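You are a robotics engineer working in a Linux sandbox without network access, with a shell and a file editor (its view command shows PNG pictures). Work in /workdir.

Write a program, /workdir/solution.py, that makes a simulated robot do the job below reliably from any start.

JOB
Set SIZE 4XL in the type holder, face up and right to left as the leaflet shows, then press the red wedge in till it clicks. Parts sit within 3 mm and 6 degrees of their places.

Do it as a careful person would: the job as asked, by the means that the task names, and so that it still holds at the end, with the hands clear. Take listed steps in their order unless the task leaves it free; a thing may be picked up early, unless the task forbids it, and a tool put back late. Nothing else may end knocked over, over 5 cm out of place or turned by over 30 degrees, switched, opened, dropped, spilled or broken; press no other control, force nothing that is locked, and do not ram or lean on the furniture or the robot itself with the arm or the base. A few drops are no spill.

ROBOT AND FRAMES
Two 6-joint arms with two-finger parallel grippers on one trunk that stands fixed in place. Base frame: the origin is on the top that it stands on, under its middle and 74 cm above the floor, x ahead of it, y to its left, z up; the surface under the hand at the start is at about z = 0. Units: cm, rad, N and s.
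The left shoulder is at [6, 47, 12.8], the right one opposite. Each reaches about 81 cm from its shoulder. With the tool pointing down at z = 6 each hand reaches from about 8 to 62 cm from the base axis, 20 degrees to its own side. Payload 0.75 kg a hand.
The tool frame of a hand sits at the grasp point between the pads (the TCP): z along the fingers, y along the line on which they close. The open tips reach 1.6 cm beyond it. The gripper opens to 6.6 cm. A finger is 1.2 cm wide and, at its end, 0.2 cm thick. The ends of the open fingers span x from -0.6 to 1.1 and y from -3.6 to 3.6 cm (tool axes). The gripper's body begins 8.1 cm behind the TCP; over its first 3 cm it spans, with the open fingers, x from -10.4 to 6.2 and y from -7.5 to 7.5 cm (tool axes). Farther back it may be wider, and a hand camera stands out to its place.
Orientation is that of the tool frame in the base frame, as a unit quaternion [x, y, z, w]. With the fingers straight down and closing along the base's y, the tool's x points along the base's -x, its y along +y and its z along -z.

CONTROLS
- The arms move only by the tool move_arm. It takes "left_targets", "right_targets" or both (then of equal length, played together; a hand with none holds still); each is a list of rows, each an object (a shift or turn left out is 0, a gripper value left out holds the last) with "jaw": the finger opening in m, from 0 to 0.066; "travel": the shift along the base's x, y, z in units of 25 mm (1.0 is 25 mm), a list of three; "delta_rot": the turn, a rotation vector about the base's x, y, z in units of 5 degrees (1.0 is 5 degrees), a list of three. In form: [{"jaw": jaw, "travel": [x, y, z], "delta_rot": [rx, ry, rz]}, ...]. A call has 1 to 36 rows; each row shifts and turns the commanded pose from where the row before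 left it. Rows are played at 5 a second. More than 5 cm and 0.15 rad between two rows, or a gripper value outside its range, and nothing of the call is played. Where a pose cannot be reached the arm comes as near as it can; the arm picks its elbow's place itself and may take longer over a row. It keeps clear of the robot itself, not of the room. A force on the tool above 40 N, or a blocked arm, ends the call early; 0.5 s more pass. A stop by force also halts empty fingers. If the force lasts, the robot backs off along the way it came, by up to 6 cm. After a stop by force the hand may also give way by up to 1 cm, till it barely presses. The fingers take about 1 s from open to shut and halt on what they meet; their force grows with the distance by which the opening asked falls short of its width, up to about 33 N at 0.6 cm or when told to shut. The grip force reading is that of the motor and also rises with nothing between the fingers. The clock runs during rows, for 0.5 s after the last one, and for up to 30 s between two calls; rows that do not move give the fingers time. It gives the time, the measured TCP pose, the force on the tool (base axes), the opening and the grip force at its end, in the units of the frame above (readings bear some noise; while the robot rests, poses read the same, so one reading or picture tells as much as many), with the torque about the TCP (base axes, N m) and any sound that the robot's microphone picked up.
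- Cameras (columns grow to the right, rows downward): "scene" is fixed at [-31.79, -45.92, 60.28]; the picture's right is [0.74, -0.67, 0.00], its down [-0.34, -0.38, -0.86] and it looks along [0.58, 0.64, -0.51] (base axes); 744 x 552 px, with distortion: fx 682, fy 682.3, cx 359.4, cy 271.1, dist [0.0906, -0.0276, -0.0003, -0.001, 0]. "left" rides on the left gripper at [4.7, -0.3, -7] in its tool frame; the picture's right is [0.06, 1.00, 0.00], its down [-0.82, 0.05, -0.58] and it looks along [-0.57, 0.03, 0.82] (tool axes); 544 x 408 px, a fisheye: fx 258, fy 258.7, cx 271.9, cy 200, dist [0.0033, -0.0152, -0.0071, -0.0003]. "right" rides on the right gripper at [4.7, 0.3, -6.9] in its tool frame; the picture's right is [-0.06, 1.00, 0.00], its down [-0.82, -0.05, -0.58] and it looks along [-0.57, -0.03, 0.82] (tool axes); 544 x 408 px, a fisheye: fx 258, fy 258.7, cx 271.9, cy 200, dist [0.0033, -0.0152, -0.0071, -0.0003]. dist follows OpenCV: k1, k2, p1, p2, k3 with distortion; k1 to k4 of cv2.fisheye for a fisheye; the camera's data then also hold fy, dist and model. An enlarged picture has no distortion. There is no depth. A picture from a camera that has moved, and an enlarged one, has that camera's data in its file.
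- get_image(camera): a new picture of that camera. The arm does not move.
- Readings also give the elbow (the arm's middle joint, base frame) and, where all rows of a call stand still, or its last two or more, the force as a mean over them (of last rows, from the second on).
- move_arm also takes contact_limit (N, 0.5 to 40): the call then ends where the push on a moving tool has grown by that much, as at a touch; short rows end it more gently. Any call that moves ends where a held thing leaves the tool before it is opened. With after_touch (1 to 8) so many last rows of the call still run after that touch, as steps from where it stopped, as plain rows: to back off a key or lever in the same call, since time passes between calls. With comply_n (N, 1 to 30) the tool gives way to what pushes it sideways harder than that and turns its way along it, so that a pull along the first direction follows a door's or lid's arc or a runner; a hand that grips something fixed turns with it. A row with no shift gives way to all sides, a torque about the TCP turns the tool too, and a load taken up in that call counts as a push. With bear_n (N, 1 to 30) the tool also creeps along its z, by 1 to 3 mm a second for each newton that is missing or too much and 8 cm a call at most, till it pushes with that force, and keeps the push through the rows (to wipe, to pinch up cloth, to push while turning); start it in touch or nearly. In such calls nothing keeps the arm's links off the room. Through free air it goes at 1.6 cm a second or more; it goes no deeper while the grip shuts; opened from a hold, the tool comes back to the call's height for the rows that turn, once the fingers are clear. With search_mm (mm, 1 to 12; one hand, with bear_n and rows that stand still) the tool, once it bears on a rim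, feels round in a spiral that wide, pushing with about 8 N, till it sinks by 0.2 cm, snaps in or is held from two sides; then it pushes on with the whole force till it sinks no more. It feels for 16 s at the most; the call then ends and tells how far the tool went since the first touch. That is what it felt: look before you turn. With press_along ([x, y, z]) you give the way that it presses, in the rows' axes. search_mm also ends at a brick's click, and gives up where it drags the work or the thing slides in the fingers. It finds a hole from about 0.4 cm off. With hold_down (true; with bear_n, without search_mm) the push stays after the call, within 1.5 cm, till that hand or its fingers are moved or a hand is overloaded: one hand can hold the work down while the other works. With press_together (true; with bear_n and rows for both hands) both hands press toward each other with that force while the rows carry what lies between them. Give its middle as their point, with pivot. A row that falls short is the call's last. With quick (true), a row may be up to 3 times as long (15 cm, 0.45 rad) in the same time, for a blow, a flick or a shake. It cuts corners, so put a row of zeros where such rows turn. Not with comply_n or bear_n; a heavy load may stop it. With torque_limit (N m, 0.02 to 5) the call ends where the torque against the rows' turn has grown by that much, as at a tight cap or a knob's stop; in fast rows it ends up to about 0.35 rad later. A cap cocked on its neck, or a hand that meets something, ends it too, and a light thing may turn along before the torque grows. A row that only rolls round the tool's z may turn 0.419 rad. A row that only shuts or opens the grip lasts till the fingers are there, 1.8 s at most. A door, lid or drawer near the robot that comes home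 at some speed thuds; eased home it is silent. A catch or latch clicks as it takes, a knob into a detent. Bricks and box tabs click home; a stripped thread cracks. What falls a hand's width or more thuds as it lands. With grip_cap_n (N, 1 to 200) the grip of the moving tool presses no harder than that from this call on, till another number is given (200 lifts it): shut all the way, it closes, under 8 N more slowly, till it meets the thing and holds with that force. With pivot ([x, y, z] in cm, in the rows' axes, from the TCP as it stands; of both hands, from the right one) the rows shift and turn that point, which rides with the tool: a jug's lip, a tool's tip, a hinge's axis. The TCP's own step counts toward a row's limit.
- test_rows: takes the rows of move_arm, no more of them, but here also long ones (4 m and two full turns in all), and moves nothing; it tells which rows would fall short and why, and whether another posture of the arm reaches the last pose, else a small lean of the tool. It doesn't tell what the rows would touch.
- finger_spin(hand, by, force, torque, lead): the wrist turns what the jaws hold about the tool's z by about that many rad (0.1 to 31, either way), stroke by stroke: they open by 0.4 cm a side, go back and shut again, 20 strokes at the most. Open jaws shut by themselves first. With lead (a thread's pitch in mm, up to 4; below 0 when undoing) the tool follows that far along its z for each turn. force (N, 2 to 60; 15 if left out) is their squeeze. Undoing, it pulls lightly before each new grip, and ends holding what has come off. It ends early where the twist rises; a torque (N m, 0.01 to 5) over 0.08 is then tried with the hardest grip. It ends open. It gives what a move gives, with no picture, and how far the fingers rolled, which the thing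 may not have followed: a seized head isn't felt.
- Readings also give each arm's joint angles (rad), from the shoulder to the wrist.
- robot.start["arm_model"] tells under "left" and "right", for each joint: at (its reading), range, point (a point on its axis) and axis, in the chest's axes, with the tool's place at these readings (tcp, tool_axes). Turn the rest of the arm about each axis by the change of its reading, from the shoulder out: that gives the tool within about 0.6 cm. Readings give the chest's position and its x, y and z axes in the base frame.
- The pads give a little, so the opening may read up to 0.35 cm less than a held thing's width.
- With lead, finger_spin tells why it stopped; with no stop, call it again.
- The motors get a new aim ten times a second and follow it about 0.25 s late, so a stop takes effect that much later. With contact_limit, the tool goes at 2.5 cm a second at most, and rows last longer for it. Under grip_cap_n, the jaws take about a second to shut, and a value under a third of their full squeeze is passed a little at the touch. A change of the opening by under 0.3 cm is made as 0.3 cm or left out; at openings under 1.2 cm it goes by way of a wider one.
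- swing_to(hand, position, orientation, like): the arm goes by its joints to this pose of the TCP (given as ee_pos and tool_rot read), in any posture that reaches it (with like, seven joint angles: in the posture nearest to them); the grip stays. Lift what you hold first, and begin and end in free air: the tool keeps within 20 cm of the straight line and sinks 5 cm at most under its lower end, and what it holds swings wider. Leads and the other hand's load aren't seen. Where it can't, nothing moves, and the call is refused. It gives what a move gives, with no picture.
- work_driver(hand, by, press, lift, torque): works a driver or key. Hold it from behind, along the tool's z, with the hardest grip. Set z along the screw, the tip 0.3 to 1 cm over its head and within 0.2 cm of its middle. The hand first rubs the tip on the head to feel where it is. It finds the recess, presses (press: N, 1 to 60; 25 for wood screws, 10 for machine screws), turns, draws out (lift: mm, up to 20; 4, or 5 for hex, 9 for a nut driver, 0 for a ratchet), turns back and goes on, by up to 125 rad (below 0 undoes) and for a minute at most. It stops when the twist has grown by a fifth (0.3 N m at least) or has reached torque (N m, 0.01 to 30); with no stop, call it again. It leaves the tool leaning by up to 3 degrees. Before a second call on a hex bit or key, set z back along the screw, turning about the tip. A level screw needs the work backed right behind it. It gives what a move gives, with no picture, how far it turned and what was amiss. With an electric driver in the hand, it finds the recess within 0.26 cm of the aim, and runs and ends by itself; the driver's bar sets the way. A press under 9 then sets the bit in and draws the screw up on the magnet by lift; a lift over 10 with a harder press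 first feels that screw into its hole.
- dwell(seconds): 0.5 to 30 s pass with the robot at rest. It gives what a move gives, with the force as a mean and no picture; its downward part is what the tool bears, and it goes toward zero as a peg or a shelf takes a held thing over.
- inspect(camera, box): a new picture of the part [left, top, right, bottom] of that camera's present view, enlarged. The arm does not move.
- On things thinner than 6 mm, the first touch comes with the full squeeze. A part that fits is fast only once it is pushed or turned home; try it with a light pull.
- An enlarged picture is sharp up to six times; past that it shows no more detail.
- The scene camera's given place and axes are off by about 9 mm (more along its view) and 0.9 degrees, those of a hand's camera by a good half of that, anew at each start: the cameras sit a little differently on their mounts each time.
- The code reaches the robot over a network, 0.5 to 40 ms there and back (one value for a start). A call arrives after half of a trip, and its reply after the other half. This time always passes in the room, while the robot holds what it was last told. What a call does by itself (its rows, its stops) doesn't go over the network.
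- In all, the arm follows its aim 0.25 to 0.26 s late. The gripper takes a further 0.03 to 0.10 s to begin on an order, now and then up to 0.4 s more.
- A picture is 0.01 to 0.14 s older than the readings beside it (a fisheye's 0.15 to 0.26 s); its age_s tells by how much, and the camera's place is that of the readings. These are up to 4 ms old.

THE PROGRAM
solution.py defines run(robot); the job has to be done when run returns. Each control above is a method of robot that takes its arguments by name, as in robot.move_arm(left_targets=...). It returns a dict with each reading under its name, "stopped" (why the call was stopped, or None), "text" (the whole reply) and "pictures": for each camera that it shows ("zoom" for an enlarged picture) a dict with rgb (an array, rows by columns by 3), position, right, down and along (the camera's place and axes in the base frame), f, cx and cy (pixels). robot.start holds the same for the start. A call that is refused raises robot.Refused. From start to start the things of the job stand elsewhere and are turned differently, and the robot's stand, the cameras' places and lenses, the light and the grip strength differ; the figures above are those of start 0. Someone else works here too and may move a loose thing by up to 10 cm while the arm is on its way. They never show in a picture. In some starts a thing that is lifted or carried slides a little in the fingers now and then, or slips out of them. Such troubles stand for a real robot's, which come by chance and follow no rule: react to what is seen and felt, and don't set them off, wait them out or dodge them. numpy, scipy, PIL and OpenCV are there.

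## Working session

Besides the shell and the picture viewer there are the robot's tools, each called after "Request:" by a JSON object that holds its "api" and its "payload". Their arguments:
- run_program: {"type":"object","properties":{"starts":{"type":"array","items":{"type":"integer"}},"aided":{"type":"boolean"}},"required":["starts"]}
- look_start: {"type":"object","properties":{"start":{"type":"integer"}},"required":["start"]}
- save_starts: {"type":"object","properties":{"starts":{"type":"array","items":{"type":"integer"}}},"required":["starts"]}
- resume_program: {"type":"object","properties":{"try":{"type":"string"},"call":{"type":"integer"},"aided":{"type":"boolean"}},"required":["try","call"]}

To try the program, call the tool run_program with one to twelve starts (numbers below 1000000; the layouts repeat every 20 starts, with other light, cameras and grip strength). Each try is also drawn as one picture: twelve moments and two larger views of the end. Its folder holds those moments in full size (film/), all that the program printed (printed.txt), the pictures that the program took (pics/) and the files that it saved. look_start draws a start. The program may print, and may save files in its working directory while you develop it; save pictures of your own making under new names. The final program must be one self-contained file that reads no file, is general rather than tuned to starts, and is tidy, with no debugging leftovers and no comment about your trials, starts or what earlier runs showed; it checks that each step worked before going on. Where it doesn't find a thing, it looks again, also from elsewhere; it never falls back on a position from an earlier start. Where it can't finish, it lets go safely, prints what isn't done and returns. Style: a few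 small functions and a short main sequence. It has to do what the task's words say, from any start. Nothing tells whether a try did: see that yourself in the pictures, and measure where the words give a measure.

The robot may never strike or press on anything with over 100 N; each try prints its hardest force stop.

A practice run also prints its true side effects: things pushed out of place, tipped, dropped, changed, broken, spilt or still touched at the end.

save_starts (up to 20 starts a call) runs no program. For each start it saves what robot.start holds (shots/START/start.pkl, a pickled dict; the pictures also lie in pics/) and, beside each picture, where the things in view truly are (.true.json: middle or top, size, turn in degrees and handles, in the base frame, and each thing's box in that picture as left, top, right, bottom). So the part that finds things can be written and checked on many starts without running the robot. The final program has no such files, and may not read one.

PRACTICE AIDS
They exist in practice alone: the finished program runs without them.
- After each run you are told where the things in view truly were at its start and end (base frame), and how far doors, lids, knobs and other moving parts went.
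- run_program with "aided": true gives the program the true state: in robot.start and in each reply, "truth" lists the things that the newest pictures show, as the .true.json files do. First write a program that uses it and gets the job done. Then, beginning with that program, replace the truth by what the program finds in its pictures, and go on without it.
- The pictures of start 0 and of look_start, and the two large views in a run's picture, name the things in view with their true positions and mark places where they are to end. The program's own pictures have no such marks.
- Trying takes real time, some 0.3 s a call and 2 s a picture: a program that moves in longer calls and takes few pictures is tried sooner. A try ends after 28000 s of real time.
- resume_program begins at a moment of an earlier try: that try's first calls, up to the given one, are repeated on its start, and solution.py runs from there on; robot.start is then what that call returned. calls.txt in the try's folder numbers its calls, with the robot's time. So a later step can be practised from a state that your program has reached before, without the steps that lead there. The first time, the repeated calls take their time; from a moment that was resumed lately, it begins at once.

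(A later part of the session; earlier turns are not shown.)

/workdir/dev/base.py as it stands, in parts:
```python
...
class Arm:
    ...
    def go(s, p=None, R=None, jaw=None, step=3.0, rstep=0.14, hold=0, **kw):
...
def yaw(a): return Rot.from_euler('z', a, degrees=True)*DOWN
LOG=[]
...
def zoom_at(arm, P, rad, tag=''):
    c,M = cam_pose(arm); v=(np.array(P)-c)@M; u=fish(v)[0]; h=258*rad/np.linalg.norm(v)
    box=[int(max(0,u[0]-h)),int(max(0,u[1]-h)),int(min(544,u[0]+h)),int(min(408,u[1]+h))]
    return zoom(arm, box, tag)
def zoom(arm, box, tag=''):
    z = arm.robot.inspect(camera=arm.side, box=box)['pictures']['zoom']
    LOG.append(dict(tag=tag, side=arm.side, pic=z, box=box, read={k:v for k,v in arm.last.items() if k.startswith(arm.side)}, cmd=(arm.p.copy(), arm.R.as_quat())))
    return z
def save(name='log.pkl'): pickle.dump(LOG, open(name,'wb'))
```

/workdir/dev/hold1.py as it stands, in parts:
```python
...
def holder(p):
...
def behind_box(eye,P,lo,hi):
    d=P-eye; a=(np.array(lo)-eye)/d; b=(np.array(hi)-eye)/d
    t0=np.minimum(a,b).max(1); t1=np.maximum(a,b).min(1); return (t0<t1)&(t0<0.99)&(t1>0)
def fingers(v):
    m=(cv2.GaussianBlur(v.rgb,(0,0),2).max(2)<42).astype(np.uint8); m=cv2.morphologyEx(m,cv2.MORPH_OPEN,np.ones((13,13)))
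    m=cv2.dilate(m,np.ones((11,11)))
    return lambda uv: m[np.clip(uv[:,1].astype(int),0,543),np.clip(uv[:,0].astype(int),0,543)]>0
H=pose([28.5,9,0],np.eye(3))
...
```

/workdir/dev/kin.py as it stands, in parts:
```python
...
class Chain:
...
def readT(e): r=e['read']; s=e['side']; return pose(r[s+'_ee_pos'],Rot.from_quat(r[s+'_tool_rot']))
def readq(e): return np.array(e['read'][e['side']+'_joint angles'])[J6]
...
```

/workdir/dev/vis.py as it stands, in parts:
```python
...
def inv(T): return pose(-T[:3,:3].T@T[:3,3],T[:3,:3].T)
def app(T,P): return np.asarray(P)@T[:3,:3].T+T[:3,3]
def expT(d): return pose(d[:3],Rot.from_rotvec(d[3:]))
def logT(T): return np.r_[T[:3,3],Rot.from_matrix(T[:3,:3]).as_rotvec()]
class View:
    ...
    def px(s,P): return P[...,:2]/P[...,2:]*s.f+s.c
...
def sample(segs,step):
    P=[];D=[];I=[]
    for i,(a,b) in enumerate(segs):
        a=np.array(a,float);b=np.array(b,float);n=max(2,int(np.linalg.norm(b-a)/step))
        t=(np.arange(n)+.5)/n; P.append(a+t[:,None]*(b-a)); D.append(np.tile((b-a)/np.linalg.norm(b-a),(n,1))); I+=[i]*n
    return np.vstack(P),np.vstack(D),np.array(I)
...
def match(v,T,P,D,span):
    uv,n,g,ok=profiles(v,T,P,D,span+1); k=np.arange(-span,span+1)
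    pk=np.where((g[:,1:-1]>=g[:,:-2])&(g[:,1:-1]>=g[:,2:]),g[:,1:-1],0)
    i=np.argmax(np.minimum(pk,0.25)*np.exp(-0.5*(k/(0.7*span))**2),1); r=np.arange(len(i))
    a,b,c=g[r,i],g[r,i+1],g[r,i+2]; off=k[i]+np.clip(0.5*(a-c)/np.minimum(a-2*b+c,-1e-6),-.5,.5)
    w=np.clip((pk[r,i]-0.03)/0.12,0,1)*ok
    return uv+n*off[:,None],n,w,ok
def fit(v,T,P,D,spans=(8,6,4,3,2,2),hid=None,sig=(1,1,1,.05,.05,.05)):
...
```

View /workdir/dev/a.png

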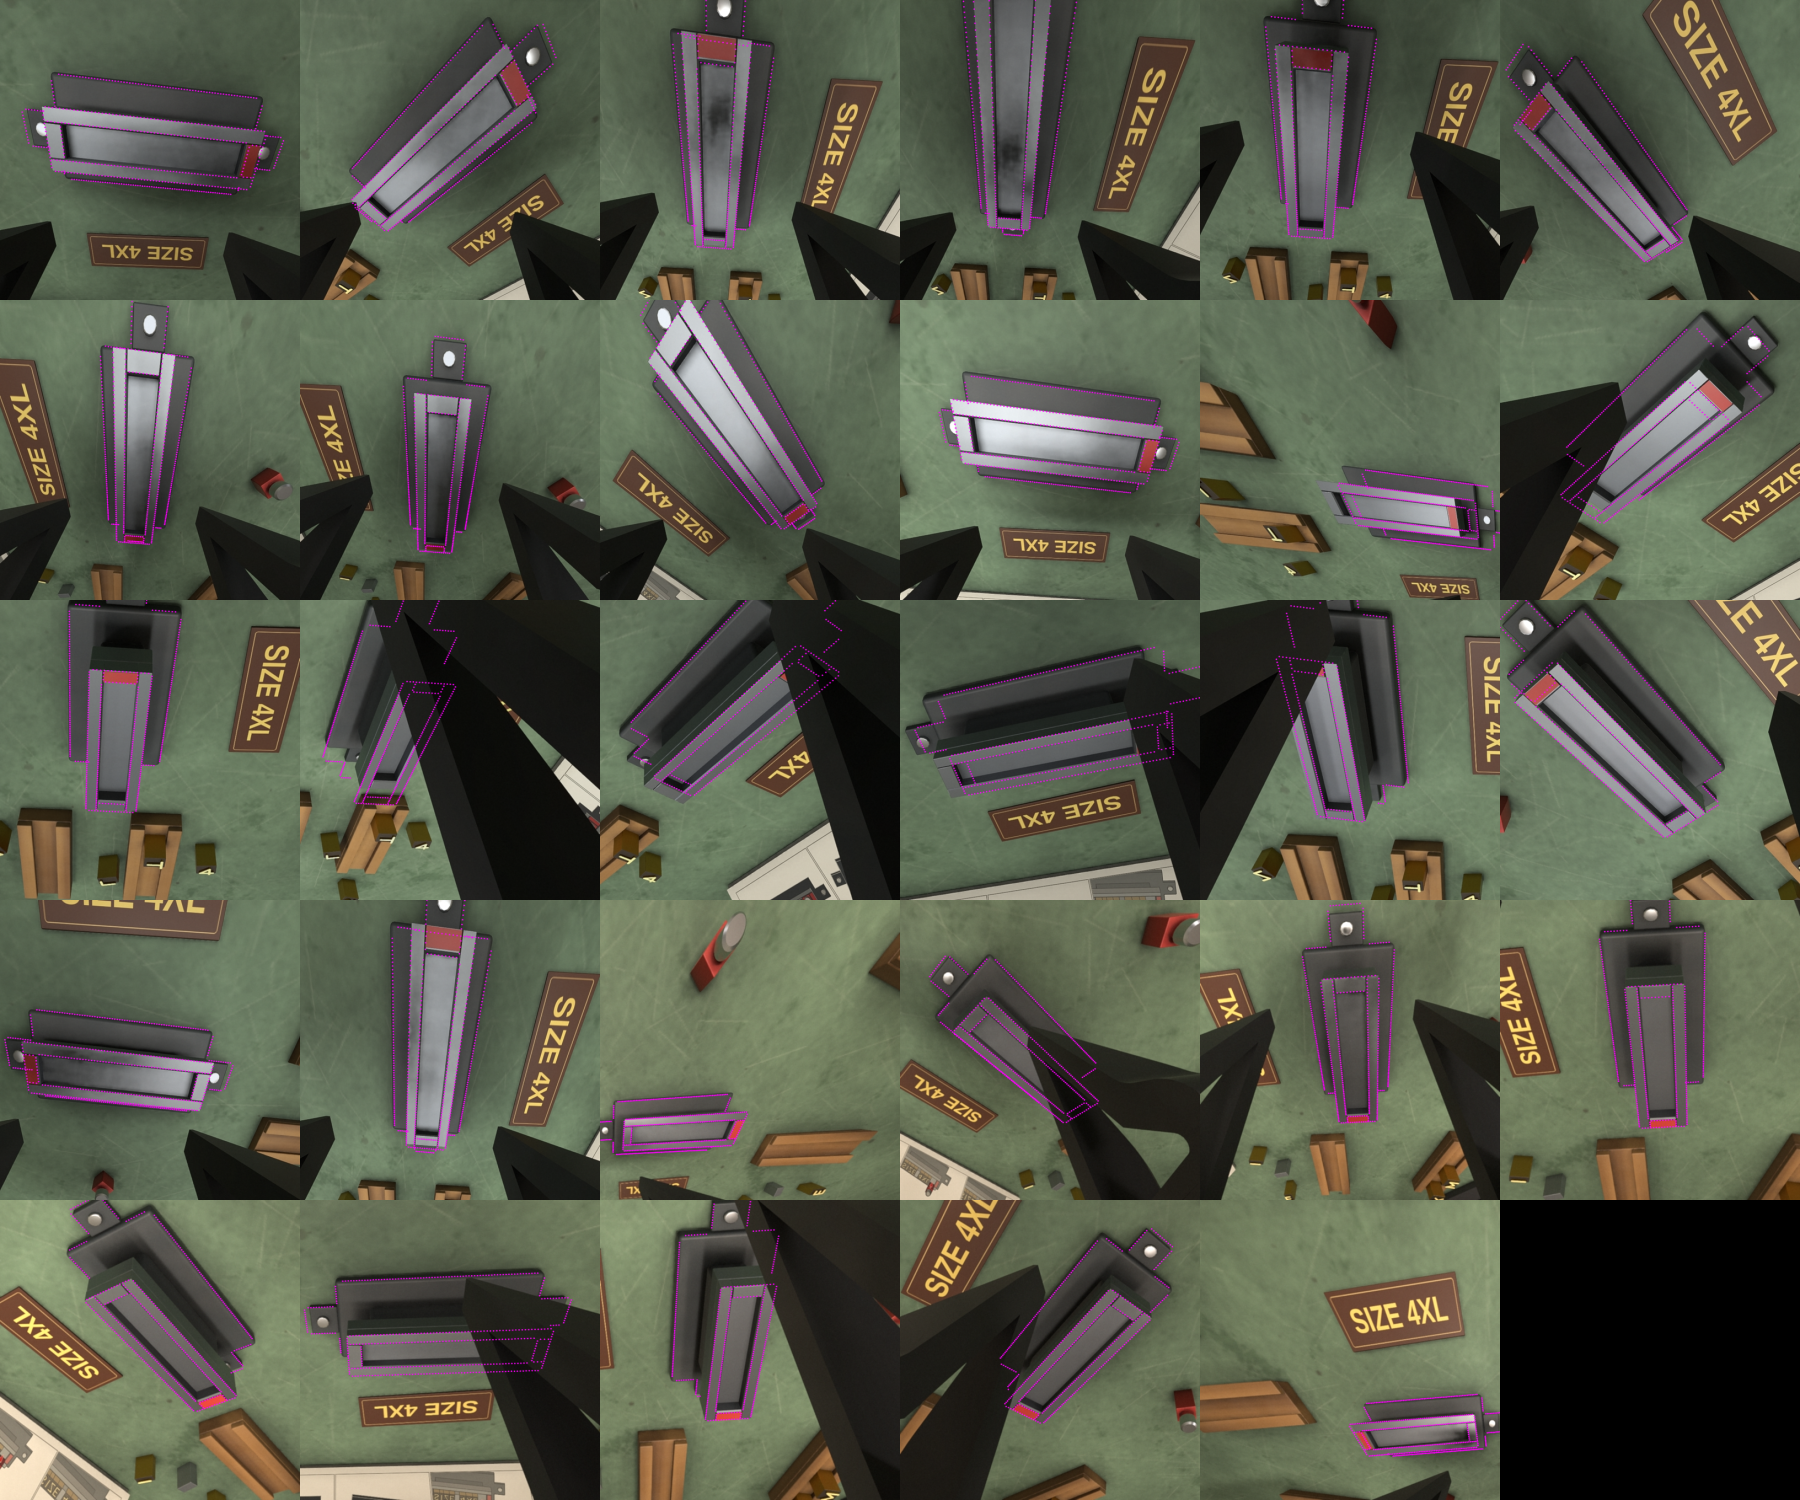

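```bash
cd /workdir; cat > dev/hold2.py <<'E'
import sys; sys.path.insert(0,'dev')
from hold1 import *
import os; 
out=pickle.load(open('dev/hfit.pkl','rb'))
good=[0,1,2,3,4,5,6,7,8,9,12,17,20,22,23,24,26,28]
V=[View(out[i][0]['pic']) for i in good]; Ts=[out[i][1] for i in good]; hids=[fingers(v) for v in V]
names=[k for k in par if k!='ry']
def pts(p):
    return sample(holder(p),0.2)
P0,D0,I0=pts(par)
segs0=holder(par); 
def pts2(p):
    S=np.array(holder(p)); S0=np.array(segs0); t=np.linalg.norm(P0-S0[I0,0],axis=1)/np.linalg.norm(S0[I0,1]-S0[I0,0],axis=1)
    return S[I0,0]+t[:,None]*(S[I0,1]-S[I0,0])
p=dict(par)
for span in (5,4,3,2,2):
    P=pts2(p); M=[]
    for v,T,h in zip(V,Ts,hids):
        m,n,w,ok=match(v,T,P,D0,span); w=w*~h(m)*~behind_box(inv(T)[:3,3],P,(-1.65,-6.55,3.6),(1.65,6.55,5.35)); M.append((m[w>0],n[w>0],w[w>0],w>0))
    def res(x):
        q=dict(p); q.update(zip(names,x)); P=pts2(q)
        return np.concatenate([((v.px(app(T@expT(x[len(names)+6*i:][:6]),P[k]))-m)*n).sum(1)*np.sqrt(w) for i,(v,T,(m,n,w,k)) in enumerate(zip(V,Ts,M))])
    s=least_squares(res,np.r_[[p[k] for k in names],np.zeros(6*len(V))],loss='cauchy',f_scale=0.5,max_nfev=8)
    p.update(zip(names,s.x)); Ts=[T@expT(s.x[len(names)+6*i:][:6]) for i,T in enumerate(Ts)]
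    print({k:round(float(x),3) for k,x in p.items()},np.median(np.abs(s.fun)))
for i,v,T in zip(good,V,Ts):
    true=H@inv(T); print(i,out[i][0]['cmd'][0],true[:3,3]-v.cam[:3,3],np.degrees(logT(true@inv(v.cam))[3:]))
pickle.dump(p,open('dev/hpar.pkl','wb'))
P=pts2(p)
L=[e for e in pickle.load(open('runs/005_start0/log.pkl','rb')) if e['tag'][:4]=='step' and e['pic']]
X=H@inv(Ts[3])@inv(V[3].cam)
st=pickle.load(open('shots/0/start.pkl','rb')); c=Chain(st,'left')
for e in L:
    v=View(e['pic']); T=inv(X@v.cam)@H; ok=~behind_box(inv(T)[:3,3],P,(-1.65,-6.55,3.6),(1.65,6.55,5.35))
    T,q,_=fit(v,T,P[ok],D0[ok],hid=fingers(v)); E=H@inv(T)@inv(v.cam); tcp=readT(e)[:3,3]
    print(e['tag'],e['cmd'][0],tcp,round(q,2),'true-read at tcp',app(E,tcp)-tcp,np.degrees(logT(E)[3:]), ((readq(e)-readq(L[0]))*1000).round().astype(int))
E
export OMP_NUM_THREADS=1; time python3 dev/hold2.py
```

```text
{'rx': 1.727, 'ry': 6.6, 'sx': 1.022, 'sy': 5.689, 'px': 0.938, 'p0': 5.732, 'p1': 23.399, 'bx': 3.429, 'by': 7.484, 'bz': 0.873, 'ex': 1.19, 'ey': 9.915, 'ez': 0.594} 0.19340243789171657
{'rx': 1.728, 'ry': 6.6, 'sx': 1.022, 'sy': 5.689, 'px': 0.94, 'p0': 5.709, 'p1': 23.604, 'bx': 3.43, 'by': 7.485, 'bz': 0.882, 'ex': 1.188, 'ey': 9.851, 'ez': 0.549} 0.17646210806346313
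{'rx': 1.728, 'ry': 6.6, 'sx': 1.022, 'sy': 5.687, 'px': 0.941, 'p0': 5.7, 'p1': 23.604, 'bx': 3.431, 'by': 7.497, 'bz': 0.875, 'ex': 1.189, 'ey': 9.819, 'ez': 0.503} 0.17123384284678478
{'rx': 1.728, 'ry': 6.6, 'sx': 1.022, 'sy': 5.689, 'px': 0.942, 'p0': 5.698, 'p1': 9.517, 'bx': 3.436, 'by': 7.509, 'bz': 0.85, 'ex': 1.19, 'ey': 9.788, 'ez': 0.517} 0.15753431809129376
{'rx': 1.728, 'ry': 6.6, 'sx': 1.022, 'sy': 5.689, 'px': 0.942, 'p0': 5.696, 'p1': 27.593, 'bx': 3.44, 'by': 7.523, 'bz': 0.824, 'ex': 1.191, 'ey': 9.774, 'ez': 0.536} 0.15638052486471976
0 [31.  9. 16.] [ 0.01 -0.   -0.53] [-0.59 -1.23  2.14]
1 [30.  9. 14.] [ 0.34 -0.38 -0.55] [-0.62 -1.32  2.15]
2 [30.  9. 12.] [ 0.35 -0.67 -0.44] [-0.94 -1.07  2.15]
3 [30.  5. 12.] [ 0.34 -0.91 -0.54] [-0.82 -1.02  2.15]
4 [30. 13. 12.] [ 0.35 -0.94 -0.46] [-0.41 -1.31  2.02]
5 [30.  9. 14.] [ 0.03 -1.21 -0.46] [-0.98 -0.93  2.07]
6 [28.5 10.  13. ] [-0.83 -0.2  -0.33] [-1.1  -0.52  2.09]
7 [28.5  7.  12. ] [-0.86 -0.26 -0.38] [-1.   -0.53  2.11]
8 [31. 12. 15.] [-0.4   0.08 -0.41] [-0.72 -0.92  2.16]
9 [32. 10. 15.] [ 0.34  0.07 -0.5 ] [-0.67 -0.09  2.13]
12 [28. 32. 20.] [ 0.58 -0.69 -0.28] [-0.22 -1.52  2.22]
17 [36. 16. 20.] [-0.63 -1.22  0.2 ] [-0.46 -3.5   2.15]
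20 [30.  0. 16.] [-0.23  0.42  1.43] [-2.79  0.42  0.06]
22 [28.5  4.  11. ] [ 0.01 -0.76  1.02] [-1.06 -1.21  0.12]
23 [ 28. -10.  20.] [ 0.11 -0.6   0.78] [-1.28 -0.98  0.28]
24 [ 16. -10.  20.] [-0.   -0.59  1.05] [-1.55 -1.22  0.54]
26 [ 38. -12.  20.] [-0.03 -0.65  1.68] [-2.31 -0.99  0.18]
28 [26.  2. 14.] [ 1.09 -0.14  1.07] [-1.   -0.29  0.05]
step0 [28.74  8.   11.  ] [28.66  8.03 10.97] 0.92 true-read at tcp [ 0.6  -0.95 -0.43] [-1.02 -1.42  2.08] [0 0 0 0 0 0]
step0 [28.98  8.   11.  ] [28.79  8.11 10.85] 0.95 true-read at tcp [ 0.58 -0.93 -0.48] [-1.03 -1.42  2.08] [-5  4 -1  0  4 -5]
step0 [29.22  8.   11.  ] [29.01  8.15 10.81] 0.94 true-read at tcp [ 0.57 -0.96 -0.44] [-1.03 -1.42  2.04] [-9  7 -5  0  4 -9]
step0 [28.98  8.   11.  ] [29.02  8.15 10.81] 0.95 true-read at tcp [ 0.6  -0.96 -0.45] [-1.01 -1.41  2.07] [-10   7  -7   0   4  -9]
step0 [28.74  8.   11.  ] [28.91  8.07 10.81] 0.95 true-read at tcp [ 0.58 -0.94 -0.45] [-1.03 -1.43  2.09] [-5  7 -5  0  4 -5]
step0 [28.5  8.  11. ] [28.68  8.09 10.69] 0.95 true-read at tcp [ 0.56 -0.94 -0.45] [-0.99 -1.42  2.08] [-2  7 -1  0  4 -2]
step0 [28.26  8.   11.  ] [28.4   8.03 10.6 ] 0.93 true-read at tcp [ 0.6  -0.93 -0.46] [-1.02 -1.45  2.08] [4 5 4 0 2 5]
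step0 [28.02  8.   11.  ] [28.09  8.15 10.26] 0.98 true-read at tcp [ 0.57 -0.95 -0.47] [-0.99 -1.5   2.05] [ 9  5 16  0 -1  9]
step0 [27.78  8.   11.  ] [27.88  8.07 10.25] 0.94 true-read at tcp [ 0.56 -0.96 -0.45] [-1.   -1.5   2.05] [14  5 18  0 -3 14]
step0 [28.02  8.   11.  ] [27.93  8.09 10.26] 0.96 true-read at tcp [ 0.55 -0.95 -0.47] [-0.98 -1.49  2.04] [12  4 18  0 -3 12]
step0 [28.26  8.   11.  ] [28.1   8.15 10.29] 0.98 true-read at tcp [ 0.54 -0.95 -0.47] [-1.   -1.49  2.04] [ 9  4 16  0 -3  9]
step0 [28.5  8.  11. ] [28.25  8.21 10.36] 0.96 true-read at tcp [ 0.59 -0.94 -0.46] [-1.   -1.49  2.08] [ 5  4 16  0 -3  5]
step1 [28.5   8.24 11.  ] [28.41  8.31 10.35] 0.95 true-read at tcp [ 0.57 -0.95 -0.48] [-0.97 -1.44  2.07] [ 0  4 14  0 -3  2]
step1 [28.5   8.48 11.  ] [28.34  8.48 10.16] 0.95 true-read at tcp [ 0.56 -0.95 -0.48] [-0.92 -1.49  2.06] [ 0  4 23  0 -5  0]
step1 [28.5   8.72 11.  ] [28.42  8.69 10.05] 0.94 true-read at tcp [ 0.58 -1.02 -0.48] [-0.81 -1.49  2.05] [-3  0 30  0 -8 -4]
step1 [28.5   8.48 11.  ] [28.42  8.69 10.09] 0.94 true-read at tcp [ 0.58 -1.02 -0.48] [-0.79 -1.48  2.05] [-3  0 30  0 -8 -4]
step1 [28.5   8.24 11.  ] [28.4   8.63 10.19] 0.97 true-read at tcp [ 0.59 -0.93 -0.47] [-0.87 -1.46  2.04] [-3  0 28  0 -6 -4]
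step1 [28.5  8.  11. ] [28.46  8.41 10.47] 0.95 true-read at tcp [ 0.59 -0.93 -0.46] [-0.98 -1.46  2.07] [-2 -2 18  0 -3  0]
step1 [28.5   7.76 11.  ] [28.45  8.12 10.74] 0.95 true-read at tcp [ 0.58 -0.94 -0.44] [-1.01 -1.42  2.07] [ 2  0  9  0 -1  2]
step1 [28.5   7.52 11.  ] [28.53  7.94 10.75] 0.92 true-read at tcp [ 0.59 -0.95 -0.45] [-1.01 -1.41  2.09] [2 4 0 0 0 3]
step1 [28.5   7.28 11.  ] [28.5   7.66 10.76] 0.93 true-read at tcp [ 0.58 -0.94 -0.46] [-1.05 -1.42  2.08] [  7  12 -14   0   6   7]
step1 [28.5   7.52 11.  ] [28.5   7.66 10.76] 0.91 true-read at tcp [ 0.58 -0.94 -0.46] [-1.04 -1.42  2.09] [  7  12 -14   0   7   7]
step1 [28.5   7.76 11.  ] [28.43  7.79 10.61] 0.93 true-read at tcp [ 0.58 -0.94 -0.45] [-1.03 -1.44  2.06] [ 5 12 -8  0  6  7]
step1 [28.5  8.  11. ] [28.5   7.96 10.41] 0.94 true-read at tcp [ 0.55 -0.95 -0.47] [-0.98 -1.46  2.05] [ 4 12 -1  0  2  3]
step2 [28.5   8.   11.24] [28.46  8.01 10.41] 0.94 true-read at tcp [ 0.55 -0.95 -0.46] [-0.99 -1.48  2.07] [ 4 12  0  0  4  3]
step2 [28.5   8.   11.48] [28.4   8.14 10.43] 0.95 true-read at tcp [ 0.56 -0.96 -0.47] [-1.06 -1.52  2.05] [ 4 11  0  0 11  3]
step2 [28.5   8.   11.72] [28.38  8.16 10.56] 0.96 true-read at tcp [ 0.58 -0.95 -0.47] [-0.95 -1.48  2.05] [ 4 11 -3  0 18  3]
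step2 [28.5   8.   11.48] [28.38  8.14 10.64] 0.94 true-read at tcp [ 0.59 -0.95 -0.47] [-0.96 -1.47  2.05] [ 4 11 -3  0 18  3]
step2 [28.5   8.   11.24] [28.44  8.04 10.64] 0.95 true-read at tcp [ 0.57 -0.97 -0.46] [-0.98 -1.46  2.07] [ 2  9 -3  0 11  3]
step2 [28.5  8.  11. ] [28.5   7.98 10.62] 0.94 true-read at tcp [ 0.56 -0.94 -0.48] [-1.   -1.45  2.07] [ 2  9 -3  0  6  3]
step2 [28.5   8.   10.76] [28.47  8.03 10.39] 0.94 true-read at tcp [ 0.57 -0.98 -0.46] [-0.98 -1.46  2.08] [ 2  9  6  0 -1  3]
step2 [28.5   8.   10.52] [28.46  8.03 10.28] 0.93 true-read at tcp [ 0.55 -0.97 -0.46] [-0.97 -1.44  2.06] [  2   9   9   0 -10   3]
step2 [28.5   8.   10.28] [28.5   7.97 10.17] 0.95 true-read at tcp [ 0.59 -0.95 -0.45] [-0.98 -1.41  2.07] [  2   9  14   0 -19   3]
step2 [28.5   8.   10.52] [28.46  8.06 10.13] 0.94 true-read at tcp [ 0.57 -0.95 -0.47] [-0.96 -1.44  2.07] [  2   9  16   0 -15   3]
step2 [28.5   8.   10.76] [28.38  8.15 10.15] 0.95 true-read at tcp [ 0.59 -0.95 -0.47] [-0.96 -1.48  2.07] [ 2  9 16  0 -8  3]
step2 [28.5  8.  11. ] [28.36  8.22 10.23] 0.95 true-read at tcp [ 0.57 -0.95 -0.46] [-0.98 -1.47  2.06] [ 2  9 13  0 -1  3]
real	0m4.415s
user	0m4.161s
sys	0m0.256s
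```

```bash
cd /workdir
cat dev/base.py > solution.py; cat >> solution.py <<'E'
def run(robot):
    L, R = Arm(robot,'left'), Arm(robot,'right')
    T = {t['name']:t for t in robot.start['truth']}
    H = np.array(T['sample label']['centre'])-[10.5,0,0.1]
    LOG.append(dict(tag='truth',truth=robot.start['truth'],H=H,side=None,pic=None))
    L.go([18,34,24],yaw(0)); R.go([18,-34,24],yaw(0))
    for A,s in ((L,1),(R,-1)):
        A.go([24,4*s,24],yaw(0),hold=2)
        zoom(A,[150,0,394,244],'first')
        for w in (6.6, 4.0, 2.4):
            A.go(jaw=w, hold=3 if w<6 else 0)
            zoom(A, [160,50,384,274] if w>5 else [190,85,354,249], f'fing{w}')
        A.go([H[0]+1,H[1]+s*4,16],yaw(0),jaw=6.6,hold=2); zoom_at(A,H+[0,0,3],10,'holder')
        for y in (12,28):
            for x in (-16,-3,9) if y==12 else (9,-3,-16):
                P=H+[x,s*y,2]
                A.go([max(P[0]-0.7,8),P[1],24],yaw(0),hold=2); zoom(A,[185,0,359,174],'survey')
        for n,t in T.items():
            c=np.array(t['centre'])
            if not (n.endswith('type') or 'wedge' in n) or ((c[1]>H[1] or 'wedge' in n)!=(s>0)): continue
            y=(t['yaw']+90)%180-90
            for k,(yy,h) in enumerate(((y,4),(y/3,9))):
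                A.go([c[0],c[1],14], yaw(yy))
                A.go([c[0],c[1],t['foot_top_z'][1]+h], yaw(yy), hold=2)
                zoom_at(A, c, 3.2, n)
            A.go([c[0],c[1],14])
        A.go([18,34*s,24],yaw(0))
    save()
E
```

```text
(no output)
```

Request:
{"api": "run_program", "payload": {"starts": [5,8,3,14], "aided": true}}

```text
start 5: the program ran to its end; ended at 130 s after 125 calls; force stops 0; side effects: none; picture: runs/006_start5/film.png
truly, at the start (base frame, cm): letter s type middle [37.0, -34.2, 1.2], turned -56.0 degrees; letter i type middle [30.4, 6.4, 1.2], turned 95.0 degrees; letter z type middle [15.3, -12.0, 1.2], turned -131.0 degrees; letter e type middle [33.0, 22.1, 1.2], turned 122.0 degrees; blank type middle [30.2, 18.1, 0.5], turned -159.0 degrees; figure four type middle [35.0, -29.2, 1.2], turned -108.0 degrees; letter x type middle [21.8, 26.5, 1.2], turned 43.0 degrees; letter l type middle [22.9, -27.2, 1.2], turned -156.0 degrees; locking wedge middle [20.8, 2.6, 2.0], turned 81.0 degrees; type leaflet middle [48.3, 4.6, 13.3], turned -92.0 degrees; type stick middle [25.9, 15.6, 0.9], turned -73.0 degrees; letter t type middle [27.5, -23.3, 2.4], turned -90.0 degrees; letter m type middle [18.0, 15.5, 2.4], turned -90.0 degrees; sample label middle [34.0, -6.0, 0.1], turned -87.0 degrees; type stick middle [18.0, 15.5, 0.9], turned -90.0 degrees; type stick middle [27.5, -27.5, 0.9], turned -90.0 degrees
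truly, at the end (base frame, cm): letter s type middle [37.0, -34.2, 1.2], turned -56.0 degrees; letter i type middle [30.4, 6.4, 1.2], turned 95.0 degrees; letter z type middle [15.3, -12.0, 1.2], turned -131.0 degrees; letter e type middle [33.0, 22.1, 1.2], turned 122.0 degrees; blank type middle [33.3, 9.1, 0.5], turned -70.0 degrees; figure four type middle [35.0, -29.2, 1.2], turned -108.0 degrees; letter x type middle [21.8, 26.5, 1.2], turned 43.0 degrees; letter l type middle [22.9, -27.2, 1.2], turned -156.0 degrees; locking wedge middle [20.8, 2.6, 2.0], turned 81.0 degrees; type stick middle [27.5, -27.5, 0.9], turned -90.0 degrees; letter t type middle [27.5, -23.3, 2.4], turned -90.0 degrees; type stick middle [14.7, -19.8, 0.9], turned -81.0 degrees; letter m type middle [18.0, 15.5, 2.4], turned -90.0 degrees; type stick middle [18.0, 15.5, 0.9], turned -90.0 degrees; lower die middle [27.0, -55.3, 3.7], turned -90.0 degrees; type stick middle [25.9, 15.6, 0.9], turned -73.0 degrees

start 8: the program ran to its end; ended at 130 s after 125 calls; force stops 0; side effects: none; picture: runs/006_start8/film.png
truly, at the start (base frame, cm): letter s type middle [32.8, -23.5, 1.2], turned -141.0 degrees; letter i type middle [32.8, 19.4, 0.9], turned -98.0 degrees; letter z type middle [28.8, -3.8, 1.2], turned -74.0 degrees; letter e type middle [33.3, 37.2, 1.2], turned -116.0 degrees; blank type middle [32.8, 31.8, 1.0], turned 141.0 degrees; figure four type middle [35.4, -17.6, 2.4], turned 91.0 degrees; letter x type middle [20.2, 28.6, 1.2], turned 9.0 degrees; letter l type middle [21.1, -12.3, 1.2], turned 142.0 degrees; locking wedge middle [27.0, 19.6, 2.0], turned -34.0 degrees; letter t type middle [36.7, -8.3, 2.4], turned -98.0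 degrees; type stick middle [36.1, -12.4, 0.9], turned -98.0 degrees; type stick middle [28.0, -12.5, 0.9], turned -90.0 degrees; sample label middle [44.0, 9.0, 0.1], turned -87.0 degrees; type stick middle [37.5, 30.5, 0.9], turned -90.0 degrees; type leaflet middle [60.9, 10.8, 13.3], turned -94.0 degrees; letter m type middle [19.6, 20.7, 2.4], turned -112.0 degrees
truly, at the end (base frame, cm): letter s type middle [32.8, -23.5, 1.2], turned -141.0 degrees; letter i type middle [27.7, 27.5, 0.4], turned -61.0 degrees; letter z type middle [28.8, -3.8, 1.2], turned -74.0 degrees; letter e type middle [33.3, 37.2, 1.2], turned -116.0 degrees; blank type middle [32.8, 31.8, 1.0], turned 141.0 degrees; figure four type middle [35.4, -17.6, 2.4], turned 91.0 degrees; letter x type middle [20.2, 28.6, 1.2], turned 9.0 degrees; letter l type middle [21.1, -12.3, 1.2], turned 142.0 degrees; locking wedge middle [27.0, 19.6, 2.0], turned -34.0 degrees; letter m type middle [19.6, 20.7, 2.4], turned -112.0 degrees; type stick middle [19.6, 20.7, 0.9], turned -112.0 degrees; type stick middle [37.5, 30.5, 0.9], turned -90.0 degrees; edge guide middle [27.2, -43.0, 1.0], turned 0.0 degrees; thumb nut middle [27.0, -50.5, 1.2], turned -90.0 degrees; press ram middle [37.0, -44.8, 5.8], turned -90.0 degrees; lower die middle [37.0, -40.3, 3.7], turned -90.0 degrees

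start 3: the program ran to its end; ended at 131 s after 125 calls; force stops 0; side effects: none; picture: runs/006_start3/film.png
truly, at the start (base frame, cm): letter s type middle [39.7, -28.3, 1.2], turned 43.0 degrees; letter i type middle [36.4, 22.6, 1.2], turned 161.0 degrees; letter z type middle [27.5, -10.2, 1.2], turned -64.0 degrees; letter e type middle [30.4, 28.9, 2.4], turned 84.0 degrees; blank type middle [29.9, 24.7, 2.2], turned -96.0 degrees; figure four type middle [39.7, -16.8, 1.2], turned 156.0 degrees; letter x type middle [14.7, 28.3, 1.2], turned -141.0 degrees; letter l type middle [26.8, -20.6, 1.2], turned -165.0 degrees; locking wedge middle [15.5, 2.4, 2.0], turned -144.0 degrees; letter t type middle [32.5, -13.3, 2.4], turned -90.0 degrees; type stick middle [29.9, 24.7, 0.9], turned -96.0 degrees; type stick middle [32.5, -17.5, 0.9], turned -90.0 degrees; letter m type middle [23.0, 25.5, 2.4], turned -90.0 degrees; type stick middle [23.0, 25.5, 0.9], turned -90.0 degrees; type stick middle [23.0, -17.5, 0.9], turned -90.0 degrees; sample label middle [39.0, 4.0, 0.1], turned -87.0 degrees
truly, at the end (base frame, cm): letter s type middle [39.7, -28.3, 1.2], turned 43.0 degrees; letter i type middle [36.4, 22.6, 1.2], turned 161.0 degrees; letter z type middle [27.5, -10.2, 1.2], turned -64.0 degrees; letter e type middle [30.4, 28.9, 2.4], turned 84.0 degrees; blank type middle [29.9, 24.7, 2.2], turned -96.0 degrees; figure four type middle [39.7, -16.8, 1.2], turned 156.0 degrees; letter x type middle [14.7, 28.3, 1.2], turned -141.0 degrees; letter l type middle [26.8, -20.6, 1.2], turned -165.0 degrees; locking wedge middle [15.5, 2.4, 2.0], turned -144.0 degrees; letter m type middle [23.0, 25.5, 2.4], turned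 -90.0 degrees; type stick middle [23.0, 25.5, 0.9], turned -90.0 degrees; type stick middle [29.9, 24.7, 0.9], turned -96.0 degrees; lower die middle [32.0, -45.3, 3.7], turned -90.0 degrees; press ram middle [32.0, -49.8, 5.8], turned -90.0 degrees; edge guide middle [22.2, -48.0, 1.0], turned 0.0 degrees; type stick middle [23.0, -17.5, 0.9], turned -90.0 degrees

start 14: the program ran to its end; ended at 131 s after 125 calls; force stops 0; side effects: none; picture: runs/006_start14/film.png
truly, at the start (base frame, cm): letter s type middle [32.3, -29.1, 1.2], turned -3.0 degrees; letter i type middle [42.4, 22.0, 1.2], turned -161.0 degrees; letter z type middle [15.0, -11.8, 1.2], turned 90.0 degrees; letter e type middle [42.4, 30.3, 1.2], turned -1.0 degrees; blank type middle [32.6, 29.3, 2.2], turned -72.0 degrees; figure four type middle [39.4, -19.2, 2.4], turned 74.0 degrees; letter x type middle [25.8, 33.3, 1.2], turned 46.0 degrees; letter l type middle [28.3, -18.1, 1.2], turned -3.0 degrees; locking wedge middle [12.9, 11.4, 2.0], turned -117.0 degrees; letter t type middle [40.5, -15.2, 2.4], turned -106.0 degrees; sample label middle [39.0, 4.0, 0.1], turned -87.0 degrees; type stick middle [39.4, -19.2, 0.9], turned -106.0 degrees; type stick middle [32.6, 29.3, 0.9], turned -72.0 degrees; type leaflet middle [56.3, 6.4, 13.3], turned -94.0 degrees; letter m type middle [23.0, 25.5, 2.4], turned -90.0 degrees; type stick middle [23.0, -17.5, 0.9], turned -90.0 degrees
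truly, at the end (base frame, cm): letter s type middle [32.3, -29.1, 1.2], turned -3.0 degrees; letter i type middle [42.4, 22.0, 1.2], turned -161.0 degrees; letter z type middle [15.0, -11.8, 1.2], turned 90.0 degrees; letter e type middle [42.4, 30.3, 1.2], turned -1.0 degrees; blank type middle [32.6, 29.3, 2.2], turned -72.0 degrees; figure four type middle [39.4, -19.2, 2.4], turned 74.0 degrees; letter x type middle [25.8, 33.3, 1.2], turned 46.0 degrees; letter l type middle [28.3, -18.1, 1.2], turned -3.0 degrees; locking wedge middle [12.9, 11.4, 2.0], turned -117.0 degrees; letter m type middle [23.0, 25.5, 2.4], turned -90.0 degrees; type stick middle [23.0, 25.5, 0.9], turned -90.0 degrees; lower die middle [32.0, -45.3, 3.7], turned -90.0 degrees; press ram middle [32.0, -49.8, 5.8], turned -90.0 degrees; type stick middle [32.6, 29.3, 0.9], turned -72.0 degrees; edge guide middle [22.2, -48.0, 1.0], turned 0.0 degrees; type stick middle [23.0, -17.5, 0.9], turned -90.0 degrees
```

```bash
cd /workdir; cat > dev/show.py <<'E'
import sys,pickle,cv2,numpy as np
def mont(ims,out,cols,size=None,tags=None):
    if size: ims=[cv2.resize(i,(size,size),interpolation=cv2.INTER_AREA) for i in ims]
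    else: ims=[i.copy() for i in ims]
    for k,i in enumerate(ims): cv2.putText(i,str(tags[k] if tags else k),(3,14),0,0.5,(255,255,0),1)
    while len(ims)%cols: ims.append(ims[0]*0)
    cv2.imwrite(out,np.vstack([np.hstack(ims[k:k+cols]) for k in range(0,len(ims),cols)])[:,:,::-1])
def load(r): return pickle.load(open(f'runs/{r}/log.pkl','rb'))
E
python3 - <<'E'
import sys; sys.path.insert(0,'dev')
from show import *
ims=[e['pic']['rgb'] for s in (5,8) for e in load(f'006_start{s}') if e['tag'] in('survey','first','holder')]
mont(ims,'dev/a.png',8,250)
ims=[e['pic']['rgb'] for s in (3,14) for e in load(f'006_start{s}') if e['tag'][-4:] in('type','edge')]
mont([i[72:472,72:472] for i in ims],'dev/b.png',11,180)
E
```

```text
(no output)
```

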